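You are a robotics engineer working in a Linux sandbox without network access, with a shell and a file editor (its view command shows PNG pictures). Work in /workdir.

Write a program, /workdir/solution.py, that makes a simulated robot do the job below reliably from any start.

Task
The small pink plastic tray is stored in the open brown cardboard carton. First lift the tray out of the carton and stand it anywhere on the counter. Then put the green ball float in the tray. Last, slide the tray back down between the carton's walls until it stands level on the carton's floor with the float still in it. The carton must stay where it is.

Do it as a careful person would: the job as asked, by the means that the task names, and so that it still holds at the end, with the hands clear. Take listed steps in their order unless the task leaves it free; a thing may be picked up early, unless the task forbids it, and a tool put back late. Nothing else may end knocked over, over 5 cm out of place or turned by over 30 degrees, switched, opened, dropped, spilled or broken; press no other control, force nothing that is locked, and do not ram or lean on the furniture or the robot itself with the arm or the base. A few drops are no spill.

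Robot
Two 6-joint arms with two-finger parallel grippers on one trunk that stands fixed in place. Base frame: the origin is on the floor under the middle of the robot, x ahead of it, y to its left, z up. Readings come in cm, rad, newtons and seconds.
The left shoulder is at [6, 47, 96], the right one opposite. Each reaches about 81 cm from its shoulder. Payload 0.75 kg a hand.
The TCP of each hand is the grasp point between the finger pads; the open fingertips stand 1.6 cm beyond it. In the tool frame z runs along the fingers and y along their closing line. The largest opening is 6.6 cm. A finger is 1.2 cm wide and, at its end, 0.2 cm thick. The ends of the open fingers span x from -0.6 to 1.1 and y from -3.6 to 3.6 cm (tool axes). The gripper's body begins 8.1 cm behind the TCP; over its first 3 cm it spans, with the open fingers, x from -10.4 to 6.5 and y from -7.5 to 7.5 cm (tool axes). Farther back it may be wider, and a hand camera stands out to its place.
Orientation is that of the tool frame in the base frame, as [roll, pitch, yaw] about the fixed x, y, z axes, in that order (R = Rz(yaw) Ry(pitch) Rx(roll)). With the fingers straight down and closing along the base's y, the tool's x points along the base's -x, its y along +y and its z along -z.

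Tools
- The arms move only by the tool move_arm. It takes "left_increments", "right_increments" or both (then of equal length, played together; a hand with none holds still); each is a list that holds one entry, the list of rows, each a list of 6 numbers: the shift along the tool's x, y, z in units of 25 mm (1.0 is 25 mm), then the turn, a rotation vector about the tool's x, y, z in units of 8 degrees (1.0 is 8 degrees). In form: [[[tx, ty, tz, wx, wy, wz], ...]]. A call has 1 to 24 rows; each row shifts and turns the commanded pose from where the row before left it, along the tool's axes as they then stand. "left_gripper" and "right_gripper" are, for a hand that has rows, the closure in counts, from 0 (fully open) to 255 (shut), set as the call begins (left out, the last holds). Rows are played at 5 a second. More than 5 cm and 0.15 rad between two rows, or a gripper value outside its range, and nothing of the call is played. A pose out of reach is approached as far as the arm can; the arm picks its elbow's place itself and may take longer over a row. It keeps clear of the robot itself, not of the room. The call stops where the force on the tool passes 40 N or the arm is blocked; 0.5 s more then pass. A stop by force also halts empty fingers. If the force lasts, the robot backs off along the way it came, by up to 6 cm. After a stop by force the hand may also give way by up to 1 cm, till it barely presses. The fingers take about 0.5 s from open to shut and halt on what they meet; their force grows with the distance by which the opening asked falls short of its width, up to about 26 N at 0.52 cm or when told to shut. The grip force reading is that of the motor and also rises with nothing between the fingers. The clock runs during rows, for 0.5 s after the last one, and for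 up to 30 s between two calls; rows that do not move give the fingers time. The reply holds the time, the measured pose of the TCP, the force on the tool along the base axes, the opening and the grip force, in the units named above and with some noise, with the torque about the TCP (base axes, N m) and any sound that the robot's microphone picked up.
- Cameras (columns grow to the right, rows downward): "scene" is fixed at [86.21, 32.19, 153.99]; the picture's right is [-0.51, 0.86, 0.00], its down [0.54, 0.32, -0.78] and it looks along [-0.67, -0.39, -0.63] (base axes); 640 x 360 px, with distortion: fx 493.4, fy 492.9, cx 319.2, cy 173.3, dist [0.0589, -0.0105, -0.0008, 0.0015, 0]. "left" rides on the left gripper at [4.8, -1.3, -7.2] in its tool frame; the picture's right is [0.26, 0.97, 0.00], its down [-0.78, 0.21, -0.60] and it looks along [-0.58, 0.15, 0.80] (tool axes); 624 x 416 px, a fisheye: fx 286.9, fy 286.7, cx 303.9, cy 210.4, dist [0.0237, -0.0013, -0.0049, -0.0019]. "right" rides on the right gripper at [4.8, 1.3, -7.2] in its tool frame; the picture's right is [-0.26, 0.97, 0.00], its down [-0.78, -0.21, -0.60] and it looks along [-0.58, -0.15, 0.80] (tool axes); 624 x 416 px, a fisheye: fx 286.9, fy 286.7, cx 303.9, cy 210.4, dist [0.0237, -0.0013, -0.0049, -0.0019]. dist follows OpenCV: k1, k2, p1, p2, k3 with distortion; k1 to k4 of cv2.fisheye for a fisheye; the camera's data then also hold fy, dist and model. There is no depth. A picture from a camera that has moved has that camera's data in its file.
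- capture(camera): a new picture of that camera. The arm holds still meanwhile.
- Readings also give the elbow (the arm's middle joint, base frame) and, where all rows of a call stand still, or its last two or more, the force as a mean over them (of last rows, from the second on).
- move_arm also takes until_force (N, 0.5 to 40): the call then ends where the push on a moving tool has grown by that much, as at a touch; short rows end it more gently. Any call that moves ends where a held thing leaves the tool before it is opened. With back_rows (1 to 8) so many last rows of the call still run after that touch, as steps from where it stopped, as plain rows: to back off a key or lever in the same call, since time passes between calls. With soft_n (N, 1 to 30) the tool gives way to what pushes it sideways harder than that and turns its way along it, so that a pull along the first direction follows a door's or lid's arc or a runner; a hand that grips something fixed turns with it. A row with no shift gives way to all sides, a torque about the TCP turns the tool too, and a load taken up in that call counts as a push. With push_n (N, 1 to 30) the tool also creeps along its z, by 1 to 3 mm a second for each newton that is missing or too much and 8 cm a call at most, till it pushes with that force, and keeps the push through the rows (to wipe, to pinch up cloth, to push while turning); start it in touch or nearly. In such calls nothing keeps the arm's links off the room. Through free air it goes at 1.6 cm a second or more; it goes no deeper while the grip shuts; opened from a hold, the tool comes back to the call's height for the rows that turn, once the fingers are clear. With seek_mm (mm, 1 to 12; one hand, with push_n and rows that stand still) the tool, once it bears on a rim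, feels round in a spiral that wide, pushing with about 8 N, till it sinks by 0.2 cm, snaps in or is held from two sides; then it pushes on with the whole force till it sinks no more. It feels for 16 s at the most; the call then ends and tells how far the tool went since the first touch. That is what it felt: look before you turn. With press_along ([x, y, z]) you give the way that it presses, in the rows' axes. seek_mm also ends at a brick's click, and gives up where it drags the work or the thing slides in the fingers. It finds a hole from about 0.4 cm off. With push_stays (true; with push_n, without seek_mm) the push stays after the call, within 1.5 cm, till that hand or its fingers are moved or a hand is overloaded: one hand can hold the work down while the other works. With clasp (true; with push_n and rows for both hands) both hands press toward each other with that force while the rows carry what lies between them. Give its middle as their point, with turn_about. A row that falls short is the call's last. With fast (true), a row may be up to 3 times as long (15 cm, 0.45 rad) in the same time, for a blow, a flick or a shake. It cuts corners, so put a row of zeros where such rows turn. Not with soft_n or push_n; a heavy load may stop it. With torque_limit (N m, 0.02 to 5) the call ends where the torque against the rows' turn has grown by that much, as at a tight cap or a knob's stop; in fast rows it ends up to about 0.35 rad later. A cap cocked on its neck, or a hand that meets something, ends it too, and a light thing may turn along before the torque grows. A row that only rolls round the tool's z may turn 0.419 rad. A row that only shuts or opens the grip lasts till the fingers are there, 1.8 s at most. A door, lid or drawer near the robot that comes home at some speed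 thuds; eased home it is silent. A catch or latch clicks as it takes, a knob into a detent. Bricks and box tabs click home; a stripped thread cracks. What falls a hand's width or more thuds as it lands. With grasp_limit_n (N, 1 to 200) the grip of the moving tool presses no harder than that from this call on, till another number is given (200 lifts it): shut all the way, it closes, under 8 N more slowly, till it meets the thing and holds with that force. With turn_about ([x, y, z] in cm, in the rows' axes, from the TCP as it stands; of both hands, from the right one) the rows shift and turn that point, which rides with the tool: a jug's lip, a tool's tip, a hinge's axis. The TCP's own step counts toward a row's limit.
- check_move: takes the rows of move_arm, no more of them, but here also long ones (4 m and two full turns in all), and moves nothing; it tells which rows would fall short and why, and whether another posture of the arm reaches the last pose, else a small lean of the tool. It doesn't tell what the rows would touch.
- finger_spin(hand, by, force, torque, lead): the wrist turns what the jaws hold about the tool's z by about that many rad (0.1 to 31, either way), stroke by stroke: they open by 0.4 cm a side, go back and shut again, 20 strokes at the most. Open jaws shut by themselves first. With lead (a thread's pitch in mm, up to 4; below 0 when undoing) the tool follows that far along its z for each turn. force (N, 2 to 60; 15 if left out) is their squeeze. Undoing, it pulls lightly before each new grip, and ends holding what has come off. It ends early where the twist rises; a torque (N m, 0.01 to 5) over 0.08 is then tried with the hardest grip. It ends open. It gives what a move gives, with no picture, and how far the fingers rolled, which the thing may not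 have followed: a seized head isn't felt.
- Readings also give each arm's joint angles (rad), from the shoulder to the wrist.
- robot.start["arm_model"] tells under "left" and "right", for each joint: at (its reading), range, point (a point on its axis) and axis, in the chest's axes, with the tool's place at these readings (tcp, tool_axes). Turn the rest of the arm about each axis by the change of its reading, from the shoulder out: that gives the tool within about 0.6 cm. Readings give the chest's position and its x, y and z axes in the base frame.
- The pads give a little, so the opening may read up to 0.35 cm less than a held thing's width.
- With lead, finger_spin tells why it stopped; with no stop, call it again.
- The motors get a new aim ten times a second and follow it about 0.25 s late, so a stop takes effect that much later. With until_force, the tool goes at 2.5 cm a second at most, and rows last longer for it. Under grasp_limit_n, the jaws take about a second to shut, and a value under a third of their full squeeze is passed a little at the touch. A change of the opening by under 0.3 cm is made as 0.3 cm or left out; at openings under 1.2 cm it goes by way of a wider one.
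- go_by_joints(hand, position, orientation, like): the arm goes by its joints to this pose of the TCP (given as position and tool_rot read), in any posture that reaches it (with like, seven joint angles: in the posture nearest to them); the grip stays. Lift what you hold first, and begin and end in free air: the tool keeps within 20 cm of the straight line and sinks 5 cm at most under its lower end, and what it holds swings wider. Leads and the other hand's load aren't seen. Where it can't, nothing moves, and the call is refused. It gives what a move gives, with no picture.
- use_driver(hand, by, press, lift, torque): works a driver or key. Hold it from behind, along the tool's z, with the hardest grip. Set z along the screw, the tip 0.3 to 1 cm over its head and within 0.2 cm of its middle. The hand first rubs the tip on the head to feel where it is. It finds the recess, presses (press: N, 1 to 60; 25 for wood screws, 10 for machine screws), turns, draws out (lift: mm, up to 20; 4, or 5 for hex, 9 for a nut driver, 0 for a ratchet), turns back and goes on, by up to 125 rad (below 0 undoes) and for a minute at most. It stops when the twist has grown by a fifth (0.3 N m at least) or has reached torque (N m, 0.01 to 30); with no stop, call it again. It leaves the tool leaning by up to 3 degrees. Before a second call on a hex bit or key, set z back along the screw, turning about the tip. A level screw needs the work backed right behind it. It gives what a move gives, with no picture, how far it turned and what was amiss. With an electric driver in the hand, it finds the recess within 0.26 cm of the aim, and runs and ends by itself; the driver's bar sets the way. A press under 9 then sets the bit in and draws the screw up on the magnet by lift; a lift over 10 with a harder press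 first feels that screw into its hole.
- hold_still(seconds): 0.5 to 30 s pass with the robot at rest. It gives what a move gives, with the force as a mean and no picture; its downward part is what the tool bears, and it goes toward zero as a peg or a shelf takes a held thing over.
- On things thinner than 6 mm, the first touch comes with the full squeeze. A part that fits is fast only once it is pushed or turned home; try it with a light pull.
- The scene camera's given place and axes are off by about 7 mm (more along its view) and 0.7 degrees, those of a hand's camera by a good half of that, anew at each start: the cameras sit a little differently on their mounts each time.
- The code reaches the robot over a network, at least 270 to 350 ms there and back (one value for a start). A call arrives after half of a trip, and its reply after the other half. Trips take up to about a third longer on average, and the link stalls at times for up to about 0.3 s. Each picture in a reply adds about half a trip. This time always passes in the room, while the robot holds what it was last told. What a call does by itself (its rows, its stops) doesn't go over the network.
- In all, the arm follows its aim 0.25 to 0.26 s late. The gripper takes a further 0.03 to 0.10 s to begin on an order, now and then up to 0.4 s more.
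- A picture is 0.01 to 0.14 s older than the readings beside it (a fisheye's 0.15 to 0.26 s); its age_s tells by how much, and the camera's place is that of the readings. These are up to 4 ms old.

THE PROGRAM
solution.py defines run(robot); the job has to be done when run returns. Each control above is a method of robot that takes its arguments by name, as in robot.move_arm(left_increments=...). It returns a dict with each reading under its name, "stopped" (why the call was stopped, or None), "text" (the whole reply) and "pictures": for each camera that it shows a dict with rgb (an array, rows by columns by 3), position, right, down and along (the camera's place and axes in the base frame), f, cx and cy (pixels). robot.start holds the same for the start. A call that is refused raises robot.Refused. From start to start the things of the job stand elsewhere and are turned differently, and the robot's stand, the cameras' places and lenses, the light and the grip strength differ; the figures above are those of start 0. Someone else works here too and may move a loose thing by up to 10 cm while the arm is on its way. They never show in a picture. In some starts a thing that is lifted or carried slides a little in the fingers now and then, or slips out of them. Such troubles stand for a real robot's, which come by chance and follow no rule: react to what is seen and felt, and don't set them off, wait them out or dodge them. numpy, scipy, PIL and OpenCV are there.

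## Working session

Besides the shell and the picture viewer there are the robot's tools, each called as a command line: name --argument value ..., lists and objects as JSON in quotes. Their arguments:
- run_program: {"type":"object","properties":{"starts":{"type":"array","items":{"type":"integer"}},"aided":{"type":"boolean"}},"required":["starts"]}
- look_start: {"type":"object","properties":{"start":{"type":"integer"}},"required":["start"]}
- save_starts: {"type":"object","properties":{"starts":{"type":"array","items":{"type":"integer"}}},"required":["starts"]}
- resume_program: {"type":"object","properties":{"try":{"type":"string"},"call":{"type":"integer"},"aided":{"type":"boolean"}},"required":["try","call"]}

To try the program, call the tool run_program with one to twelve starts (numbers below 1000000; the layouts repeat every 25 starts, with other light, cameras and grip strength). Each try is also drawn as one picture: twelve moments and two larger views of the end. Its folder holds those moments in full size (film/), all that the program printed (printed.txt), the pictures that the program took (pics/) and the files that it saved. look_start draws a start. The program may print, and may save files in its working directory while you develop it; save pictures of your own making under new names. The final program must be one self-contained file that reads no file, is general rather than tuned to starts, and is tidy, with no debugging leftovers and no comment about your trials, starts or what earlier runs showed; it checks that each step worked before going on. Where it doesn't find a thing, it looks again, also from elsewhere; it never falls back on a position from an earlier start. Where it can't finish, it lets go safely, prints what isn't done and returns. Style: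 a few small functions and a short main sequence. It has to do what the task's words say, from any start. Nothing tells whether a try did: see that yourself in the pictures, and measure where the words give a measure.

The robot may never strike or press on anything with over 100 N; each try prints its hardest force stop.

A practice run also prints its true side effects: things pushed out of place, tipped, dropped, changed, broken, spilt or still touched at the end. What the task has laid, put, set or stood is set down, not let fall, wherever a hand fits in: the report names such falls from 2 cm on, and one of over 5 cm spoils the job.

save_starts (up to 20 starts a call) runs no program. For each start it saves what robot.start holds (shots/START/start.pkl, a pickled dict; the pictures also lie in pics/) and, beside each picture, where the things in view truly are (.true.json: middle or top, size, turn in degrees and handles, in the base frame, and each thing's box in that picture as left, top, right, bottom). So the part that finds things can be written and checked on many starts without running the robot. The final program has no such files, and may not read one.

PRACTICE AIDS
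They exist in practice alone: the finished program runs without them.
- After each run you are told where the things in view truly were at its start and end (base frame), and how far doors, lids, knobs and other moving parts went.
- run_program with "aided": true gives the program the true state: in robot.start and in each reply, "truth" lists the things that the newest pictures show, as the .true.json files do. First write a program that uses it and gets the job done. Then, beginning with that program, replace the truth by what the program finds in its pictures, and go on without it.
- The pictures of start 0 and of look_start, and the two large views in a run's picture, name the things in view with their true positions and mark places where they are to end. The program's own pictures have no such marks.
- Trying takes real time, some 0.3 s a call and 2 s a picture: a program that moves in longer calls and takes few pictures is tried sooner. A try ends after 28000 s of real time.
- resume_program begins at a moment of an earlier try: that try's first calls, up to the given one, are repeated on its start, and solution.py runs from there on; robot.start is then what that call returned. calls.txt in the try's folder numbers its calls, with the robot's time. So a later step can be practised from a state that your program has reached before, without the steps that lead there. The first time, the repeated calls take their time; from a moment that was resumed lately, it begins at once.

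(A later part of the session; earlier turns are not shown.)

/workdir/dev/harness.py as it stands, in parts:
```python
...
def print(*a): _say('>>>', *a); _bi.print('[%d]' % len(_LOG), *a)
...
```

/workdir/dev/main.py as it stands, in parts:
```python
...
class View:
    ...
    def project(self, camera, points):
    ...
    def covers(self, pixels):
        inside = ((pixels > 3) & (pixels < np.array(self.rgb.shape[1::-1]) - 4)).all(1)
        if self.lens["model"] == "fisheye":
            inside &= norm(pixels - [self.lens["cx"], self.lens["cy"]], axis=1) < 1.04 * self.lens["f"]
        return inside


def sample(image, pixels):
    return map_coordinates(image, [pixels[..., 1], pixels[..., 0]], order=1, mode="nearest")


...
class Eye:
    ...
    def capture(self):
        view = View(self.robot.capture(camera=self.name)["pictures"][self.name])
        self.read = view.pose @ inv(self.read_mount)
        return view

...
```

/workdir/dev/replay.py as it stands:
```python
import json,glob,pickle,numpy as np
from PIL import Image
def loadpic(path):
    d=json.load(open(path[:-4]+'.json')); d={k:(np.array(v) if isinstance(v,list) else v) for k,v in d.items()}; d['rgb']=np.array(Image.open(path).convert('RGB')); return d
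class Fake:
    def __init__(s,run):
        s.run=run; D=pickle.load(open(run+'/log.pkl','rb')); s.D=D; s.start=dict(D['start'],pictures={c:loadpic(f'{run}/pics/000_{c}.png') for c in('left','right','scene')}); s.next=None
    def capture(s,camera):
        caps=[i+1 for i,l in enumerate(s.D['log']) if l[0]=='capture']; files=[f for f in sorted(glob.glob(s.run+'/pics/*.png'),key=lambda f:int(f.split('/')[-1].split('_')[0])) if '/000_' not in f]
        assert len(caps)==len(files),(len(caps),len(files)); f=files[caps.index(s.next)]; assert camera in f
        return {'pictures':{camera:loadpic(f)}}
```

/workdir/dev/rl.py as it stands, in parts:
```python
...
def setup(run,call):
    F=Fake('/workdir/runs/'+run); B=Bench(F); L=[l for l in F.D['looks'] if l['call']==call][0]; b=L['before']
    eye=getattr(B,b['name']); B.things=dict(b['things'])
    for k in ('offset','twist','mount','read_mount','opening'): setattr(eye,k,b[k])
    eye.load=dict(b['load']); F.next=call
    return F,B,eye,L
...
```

View /workdir/runs/009_start12/film.png

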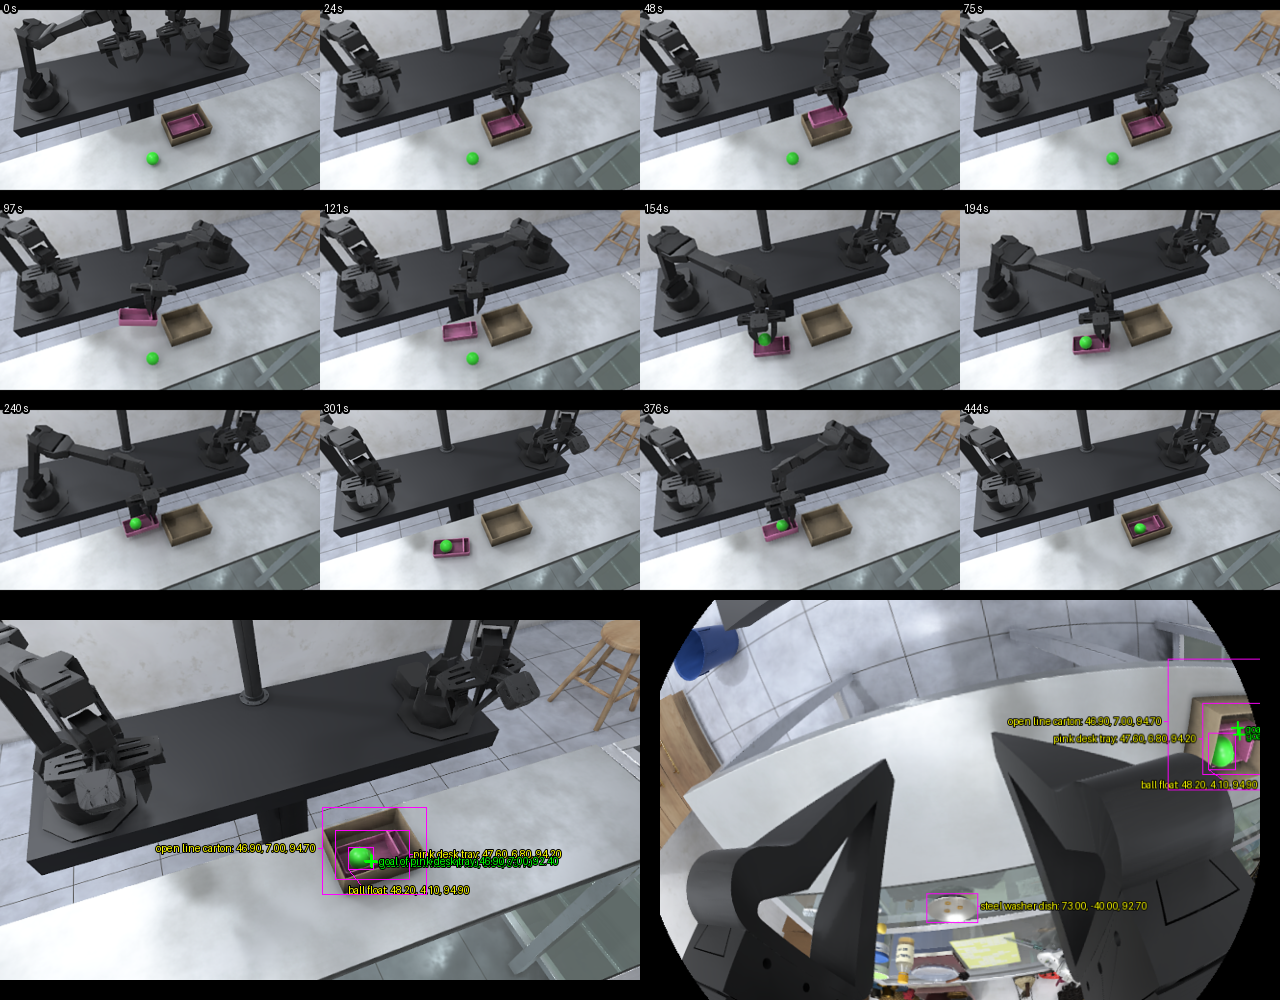

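```bash
cd /workdir/dev; grep -h -E 'tray .*inhand' ../runs/009_start{6,3,4,7,8,9,10}/trace.txt | cut -c1-170 | awk '{print}' | sed 's/      tray   //' | head -70; python rl.py 009_start6 69 72 
```

```text
seen [(115, 126)] [-0.16  0.01  4.23] yaw -0.0 tilt 7.4 inhand [ 1.4  -4.26  2.73] [-0.1  7.3 -0.1]  ERR [-0.06  0.01  0.13] true yaw 0.0 tilt 1
seen [(121, 125)] [ -2.95 -17.96   9.23] yaw -11.1 tilt 2.2 inhand [ 1.58 -4.26  2.66] [-0.1  9.7 -0. ]  ERR [-0.45 -0.06  0.23] true yaw -11.0 tilt 7
seen [(118, 125)] [ -2.61 -17.97   2.96] yaw -9.8 tilt 4.0 inhand [ 1.42 -4.26  2.8 ] [-0.1  5.9  0.1]  ERR [-0.41 -0.17  0.26] true yaw -9.0 tilt 9
seen [(117, 126)] [ -2.79 -17.86   3.79] yaw -8.4 tilt 7.1 inhand [ 1.65 -4.28  2.9 ] [-0.1  7.2  0.1]  ERR [-0.29 -0.16  0.39] true yaw -8.0 tilt 1
seen [(120, 127)] [ 1.3  -0.34  9.7 ] yaw 0.9 tilt 2.7 inhand [ 1.76 -4.29  2.84] [-0.1 10.4  0.1]  ERR [-0.3  -0.14  0.4 ] true yaw 1.0 tilt 7
seen [(113, 132)] [ -2.04 -17.9    3.74] yaw -7.1 tilt 0.3 inhand [ 1.61 -4.31  3.38] [-0.   0.1  0.1]  ERR [-0.24 -0.1   0.14] true yaw -7.0 tilt 0
seen [(113, 132)] [ 0.02 -0.27  9.45] yaw 0.7 tilt 1.4 inhand [ 1.61 -4.31  3.38] [ 0.  -0.2  0.1]  ERR [-0.28 -0.07  0.15] true yaw 1.0 tilt 1
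seen [(33, 37)] [ 0.27 -0.16  3.5 ] yaw 1.1 tilt 1.0 inhand [ 1.69 -4.33  3.31] [0.  0.6 0.1]  ERR [-0.13 -0.16  0.1 ] true yaw 1.0 tilt 1
seen [(63, 66)] [-0.22 -0.05  3.73] yaw 0.5 tilt 0.3 inhand [ 1.58 -4.31  3.21] [-0.   0.3 -0.1]  ERR [-0.12 -0.05  0.03] true yaw 0.0 tilt 1
seen [(152, 172)] [-12.76  -4.53   9.37] yaw 0.4 tilt 0.9 inhand [ 1.55 -4.3   3.26] [-0.   0.5  0. ]  ERR [-0.16 -0.23  0.17] true yaw 0.0 tilt 1
seen [(151, 172)] [-12.68  -4.65   2.96] yaw 0.5 tilt 0.2 inhand [ 1.54 -4.31  3.27] [0.1 0.8 0.1]  ERR [-0.28 -0.35  0.06] true yaw 1.0 tilt 1
seen [(130, 155), (130, 155)] [-12.89  -4.53   3.82] yaw 0.9 tilt 0.6 inhand [ 1.18 -4.31  3.13] [-0.   0.2  0.1]  ERR [-0.39 -0.13  0.12] true yaw 1.0 tilt 
seen [(132, 156), (132, 157)] [ 0.41 -0.64  8.98] yaw -1.0 tilt 1.4 inhand [ 1.2  -4.3   3.13] [0.  0.1 0.1]  ERR [-0.09 -0.04  0.08] true yaw -1.0 tilt 2
seen [(134, 156)] [ 0.83 -0.22  9.08] yaw 0.5 tilt 0.3 inhand [ 1.2  -4.3   3.12] [0.  0.2 0.1]  ERR [-0.17 -0.02  0.08] true yaw 1.0 tilt 1
seen [(42, 48)] [ 0.97 -0.06  3.86] yaw 1.0 tilt 0.3 inhand [ 1.19 -4.31  3.12] [0.  0.1 0. ]  ERR [-0.03 -0.06  0.06] true yaw 1.0 tilt 0
seen [(132, 154)] [ 0.09 -0.15  4.65] yaw 0.5 tilt 0.3 inhand [ 1.12 -4.29  2.93] [-0.  -0.2 -0.1]  ERR [-0.11 -0.05  0.15] true yaw 0.0 tilt 0
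seen [(134, 154)] [ -0.94 -18.15   8.83] yaw -9.0 tilt 1.0 inhand [ 1.11 -4.29  3.  ] [ 0.  -0.7 -0.1]  ERR [-0.04 -0.05  0.13] true yaw -9.0 tilt 1
seen [(138, 154)] [ -0.81 -18.03   2.66] yaw -9.8 tilt 0.4 inhand [ 1.1  -4.3   3.01] [ 0.  -0.3 -0.1]  ERR [-0.11 -0.13  0.06] true yaw -9.0 tilt 1
seen [(129, 150)] [ -1.06 -17.95   3.42] yaw -9.9 tilt 0.2 inhand [ 1.16 -4.33  3.19] [ 0.1  0.1 -0.1]  ERR [-0.06 -0.15  0.02] true yaw -10.0 tilt 1
seen [(132, 152)] [ 0.58 -0.1   8.79] yaw 0.3 tilt 0.2 inhand [ 1.19 -4.32  3.22] [ 0.1  0.3 -0. ]  ERR [-0.42 -0.   -0.01] true yaw 0.0 tilt 1
seen [(44, 50)] [ 0.77 -0.53  3.69] yaw -0.3 tilt 0.9 inhand [ 1.25 -4.32  3.16] [ 0.1  0.4 -0.1]  ERR [-0.23 -0.23  0.09] true yaw 0.0 tilt 1
seen [(164, 183)] [ 0.03 -0.17  4.49] yaw 0.0 tilt 0.2 inhand [ 1.17 -4.3   2.97] [ 0.1  0.1 -0.1]  ERR [-0.07 -0.07  0.09] true yaw 0.0 tilt 0
seen [(160, 181)] [ -5.07 -17.91   9.18] yaw -0.9 tilt 0.2 inhand [ 1.18 -4.29  3.02] [ 0.1 -0.1  0. ]  ERR [ 0.03 -0.11 -0.12] true yaw -1.0 tilt 0
seen [(161, 181)] [ -5.39 -17.92   3.67] yaw -0.6 tilt 0.7 inhand [ 1.18 -4.29  3.03] [0.2 0.  0. ]  ERR [-0.09 -0.12 -0.03] true yaw -1.0 tilt 1
seen [(135, 156)] [ -5.28 -18.02   4.04] yaw -0.8 tilt 0.2 inhand [ 1.18 -4.3   3.03] [ 0.  -0.2  0.1]  ERR [-0.08 -0.22  0.04] true yaw -1.0 tilt 0
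seen [(135, 155)] [ 0.48 -0.11  9.12] yaw -0.1 tilt 0.4 inhand [ 1.2  -4.31  3.04] [ 0.1 -0.2  0.1]  ERR [-0.02 -0.11  0.32] true yaw 0.0 tilt 0
seen [(40, 42)] [0.69 0.04 3.34] yaw 0.3 tilt 0.3 inhand [ 1.22 -4.32  3.  ] [0.1 0.  0.1]  ERR [-0.11 -0.06  0.14] true yaw 0.0 tilt 0
seen [(170, 201), (170, 201)] [ 0.15 -0.04  4.4 ] yaw 0.2 tilt 0.4 inhand [ 1.11 -4.32  3.03] [ 0.1 -0.  -0.1]  ERR [-0.05 -0.04 -0.  ] true yaw 0.0 tilt 0
seen [(172, 201)] [ -1.65 -17.58   9.37] yaw 1.1 tilt 1.1 inhand [ 1.13 -4.31  3.05] [ 0.1 -0.  -0. ]  ERR [-0.05 -0.08  0.17] true yaw 1.0 tilt 1
seen [(171, 201)] [ -1.64 -17.78   3.01] yaw -1.0 tilt 0.2 inhand [ 1.12 -4.3   3.05] [ 0.2  0.  -0. ]  ERR [-0.04 -0.08  0.01] true yaw -1.0 tilt 0
seen [(146, 172), (146, 172)] [ -2.29 -17.46   3.71] yaw -1.2 tilt 0.4 inhand [ 1.45 -4.31  3.18] [ 0.1  0.3 -0.1]  ERR [-0.09 -0.16  0.01] true yaw -1.0 til
seen [(149, 173)] [0.05 0.05 9.09] yaw -0.5 tilt 0.2 inhand [ 1.47 -4.31  3.18] [ 0.1  0.3 -0. ]  ERR [-0.15 -0.05  0.19] true yaw 0.0 tilt 1
seen [(51, 51)] [-0.03 -0.26  3.21] yaw -0.2 tilt 0.4 inhand [ 1.5  -4.32  3.15] [ 0.1  0.4 -0.1]  ERR [-0.13  0.04  0.01] true yaw 0.0 tilt 1
seen [(156, 174)] [-0.05  0.13  4.49] yaw -0.1 tilt 0.6 inhand [ 1.36 -4.32  3.1 ] [ 0.1 -0.4 -0.1]  ERR [-0.05  0.03  0.09] true yaw 0.0 tilt 1
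seen [(154, 175)] [ -0.23 -19.84   8.71] yaw -1.5 tilt 0.9 inhand [ 1.37 -4.32  3.11] [ 0.1 -0.5  0. ]  ERR [-0.23 -0.14  0.11] true yaw -1.0 tilt 0
seen [(155, 175)] [ -0.52 -19.32   8.55] yaw -0.5 tilt 0.6 inhand [ 1.38 -4.32  3.11] [ 0.1 -0.5  0. ]  ERR [-0.22 -0.12  0.05] true yaw 0.0 tilt 1
seen [(155, 175)] [ -0.54 -19.49   2.87] yaw -1.6 tilt 0.5 inhand [ 1.37 -4.32  3.12] [ 0.2 -0.4  0. ]  ERR [-0.14 -0.19  0.07] true yaw -1.0 tilt 1
seen [(133, 152)] [ -0.55 -19.39   3.67] yaw -1.2 tilt 0.7 inhand [ 1.37 -4.33  2.93] [ 0.1 -0.2 -0.1]  ERR [-0.25 -0.19  0.07] true yaw -1.0 tilt 0
seen [(134, 154)] [-0.12  0.14  8.85] yaw 0.3 tilt 0.5 inhand [ 1.39 -4.33  2.94] [ 0.1 -0.   0.1]  ERR [-0.12 -0.06  0.15] true yaw 1.0 tilt 1
seen [(135, 155)] [ 0.03 -0.3   8.72] yaw 0.0 tilt 1.1 inhand [ 1.4  -4.32  2.94] [0.1 0.  0.1]  ERR [-0.17  0.    0.12] true yaw 0.0 tilt 1
seen [(40, 45)] [-0.12 -0.    3.4 ] yaw -0.1 tilt 0.9 inhand [ 1.47 -4.33  2.88] [0.1 0.1 0. ]  ERR [-0.12 -0.   -0.  ] true yaw 0.0 tilt 0
seen [(75, 86)] [-0.1  -0.06  4.1 ] yaw -0.1 tilt 0.5 inhand [ 1.3  -4.3   3.09] [-0.1 -0.2 -0.1]  ERR [-0.1  -0.06 -0.  ] true yaw 0.0 tilt 1
seen [(172, 198)] [ -5.29 -17.14   9.05] yaw -10.7 tilt 0.4 inhand [ 1.27 -4.31  3.11] [-0.  -0.  -0.1]  ERR [-0.19 -0.04  0.05] true yaw -10.0 tilt 0
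seen [(171, 198)] [ -5.23 -17.31   3.69] yaw -10.1 tilt 1.0 inhand [ 1.26 -4.31  3.12] [ 0.1  0.1 -0.1]  ERR [-0.23 -0.11  0.19] true yaw -10.0 tilt 1
seen [(146, 173), (146, 173)] [ -5.17 -16.95   3.88] yaw -9.5 tilt 0.6 inhand [ 1.19 -4.31  3.05] [ 0. -0.  0.]  ERR [-0.07 -0.05 -0.02] true yaw -9.0 tilt 1
seen [(147, 173), (148, 173)] [ 0.85 -0.23  9.22] yaw 0.2 tilt 0.2 inhand [ 1.21 -4.31  3.05] [ 0.1  0.  -0. ]  ERR [-0.05 -0.03  0.12] true yaw 0.0 tilt 0
seen [(49, 54)] [ 0.45 -0.09  3.48] yaw 0.3 tilt 0.4 inhand [ 1.24 -4.31  3.02] [ 0.1 -0.  -0.1]  ERR [-0.05  0.01  0.08] true yaw 1.0 tilt 0
69 {'tray'}
72 {'tray', 'carton'}
```

View /tmp/a.png

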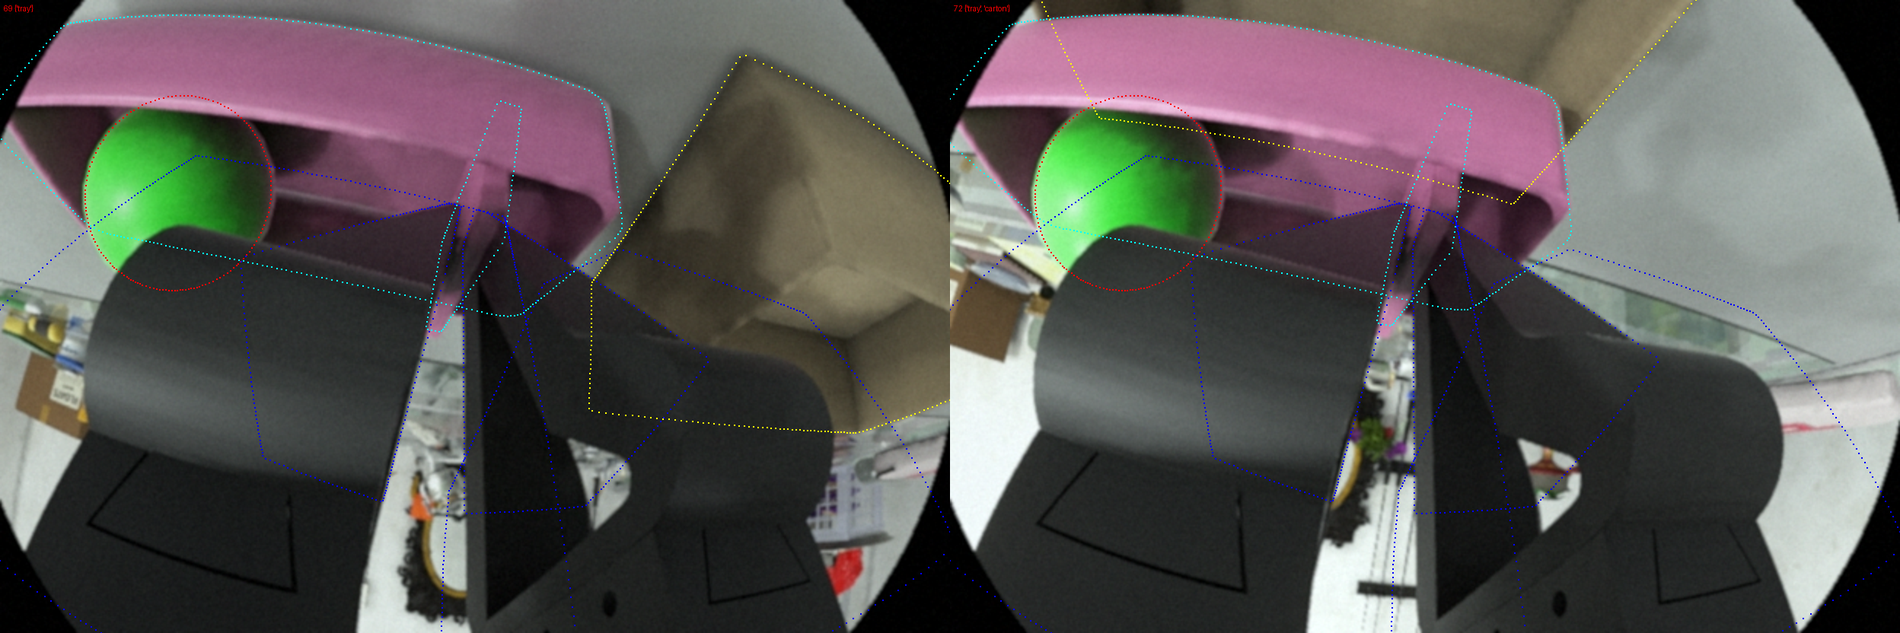

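```bash
cd /workdir/dev; cat > t_carve.py <<'E'
from rl import *
xs=np.arange(0,4.01,.1); zs=np.arange(-2,-7.01,-.2)
G=np.array([(x,0,z) for z in zs for x in xs]); 
acc={}
for run in sorted(glob.glob('../runs/009_*')+glob.glob('../runs/007_*')):
    run=run.split('/')[-1]; D=pickle.load(open('../runs/'+run+'/log.pkl','rb'))
    Ls=[L for L in D['looks'] if L['before']['name']=='left' and 'tray' in L['before']['load']]
    F,B,eye,L=setup(run,Ls[1]['call']); v=eye.capture(); print(run,eye.mount[:3,3],v.lens['f'])
    rgb=v.rgb; sat=(rgb.max(2)-rgb.min(2))/(rgb.max(2)+20); empty=cv2.erode((((sat>.25)&(rgb.max(2)>70))|(rgb.max(2)>150)).astype(np.uint8),np.ones((3,3)))
    for y in (.8,1.5,2.2):
        px=v.project(eye.mount,G+[0,-(y+eye.opening/2),0]); acc[y]=acc.get(y,0)+(sample(empty.astype(float),px)>.5)*v.covers(px)
for y in acc:
    print(y); A=acc[y].reshape(len(zs),-1)
    print([(round(float(z),1),round(float(xs[np.argmax(r>=2)]),1) if (r>=2).any() else None) for z,r in zip(zs,A)])
E
python t_carve.py
```

```text
007_start0 [ 4.77 -1.22 -6.59] 286.9
007_start11 [ 5.01 -1.48 -7.74] 286.9
007_start14 [ 4.94 -1.42 -7.73] 286.9
007_start2 [ 4.36 -1.26 -7.34] 286.9
007_start23 [ 4.8  -1.61 -7.58] 286.9
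007_start5 [ 5.01 -1.32 -7.95] 286.9
009_start10 [ 4.97 -1.59 -7.36] 286.9
009_start12 [ 4.79 -0.87 -6.95] 286.9
009_start3 [ 4.92 -1.14 -8.  ] 286.9
009_start4 [ 4.6  -1.11 -7.27] 286.9
009_start6 [ 4.16 -1.02 -7.11] 286.9
009_start7 [ 5.13 -1.22 -7.29] 286.9
009_start8 [ 5.02 -1.67 -7.37] 286.9
009_start9 [ 4.57 -1.49 -7.55] 286.9
0.8
[(-2.0, 2.1), (-2.2, 2.2), (-2.4, 2.3), (-2.6, 2.4), (-2.8, 2.5), (-3.0, 2.6), (-3.2, 2.7), (-3.4, 2.8), (-3.6, 2.9), (-3.8, 3.0), (-4.0, 3.0), (-4.2, 3.0), (-4.4, 3.1), (-4.6, 3.2), (-4.8, 3.3), (-5.0, 3.4), (-5.2, 3.2), (-5.4, 3.5), (-5.6, 3.3), (-5.8, 3.0), (-6.0, 1.9), (-6.2, 2.0), (-6.4, 1.8), (-6.6, 1.8), (-6.8, 1.9), (-7.0, 2.0)]
1.5
[(-2.0, 1.7), (-2.2, 1.8), (-2.4, 1.9), (-2.6, 2.0), (-2.8, 2.1), (-3.0, 2.2), (-3.2, 2.3), (-3.4, 2.4), (-3.6, 2.5), (-3.8, 2.6), (-4.0, 2.7), (-4.2, 2.7), (-4.4, 2.8), (-4.6, 2.9), (-4.8, 3.0), (-5.0, 3.1), (-5.2, 3.2), (-5.4, 3.3), (-5.6, 3.4), (-5.8, 3.5), (-6.0, 3.6), (-6.2, 3.7), (-6.4, 3.9), (-6.6, 3.7), (-6.8, 4.0), (-7.0, 3.8)]
2.2
[(-2.0, 1.2), (-2.2, 1.3), (-2.4, 1.4), (-2.6, 1.5), (-2.8, 1.7), (-3.0, 1.8), (-3.2, 1.9), (-3.4, 2.0), (-3.6, 2.0), (-3.8, 2.1), (-4.0, 2.3), (-4.2, 2.4), (-4.4, 2.6), (-4.6, 2.7), (-4.8, 2.8), (-5.0, 2.9), (-5.2, 3.1), (-5.4, 3.2), (-5.6, 3.2), (-5.8, 3.2), (-6.0, 3.0), (-6.2, 2.7), (-6.4, 2.7), (-6.6, 2.7), (-6.8, 2.7), (-7.0, 2.8)]
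```

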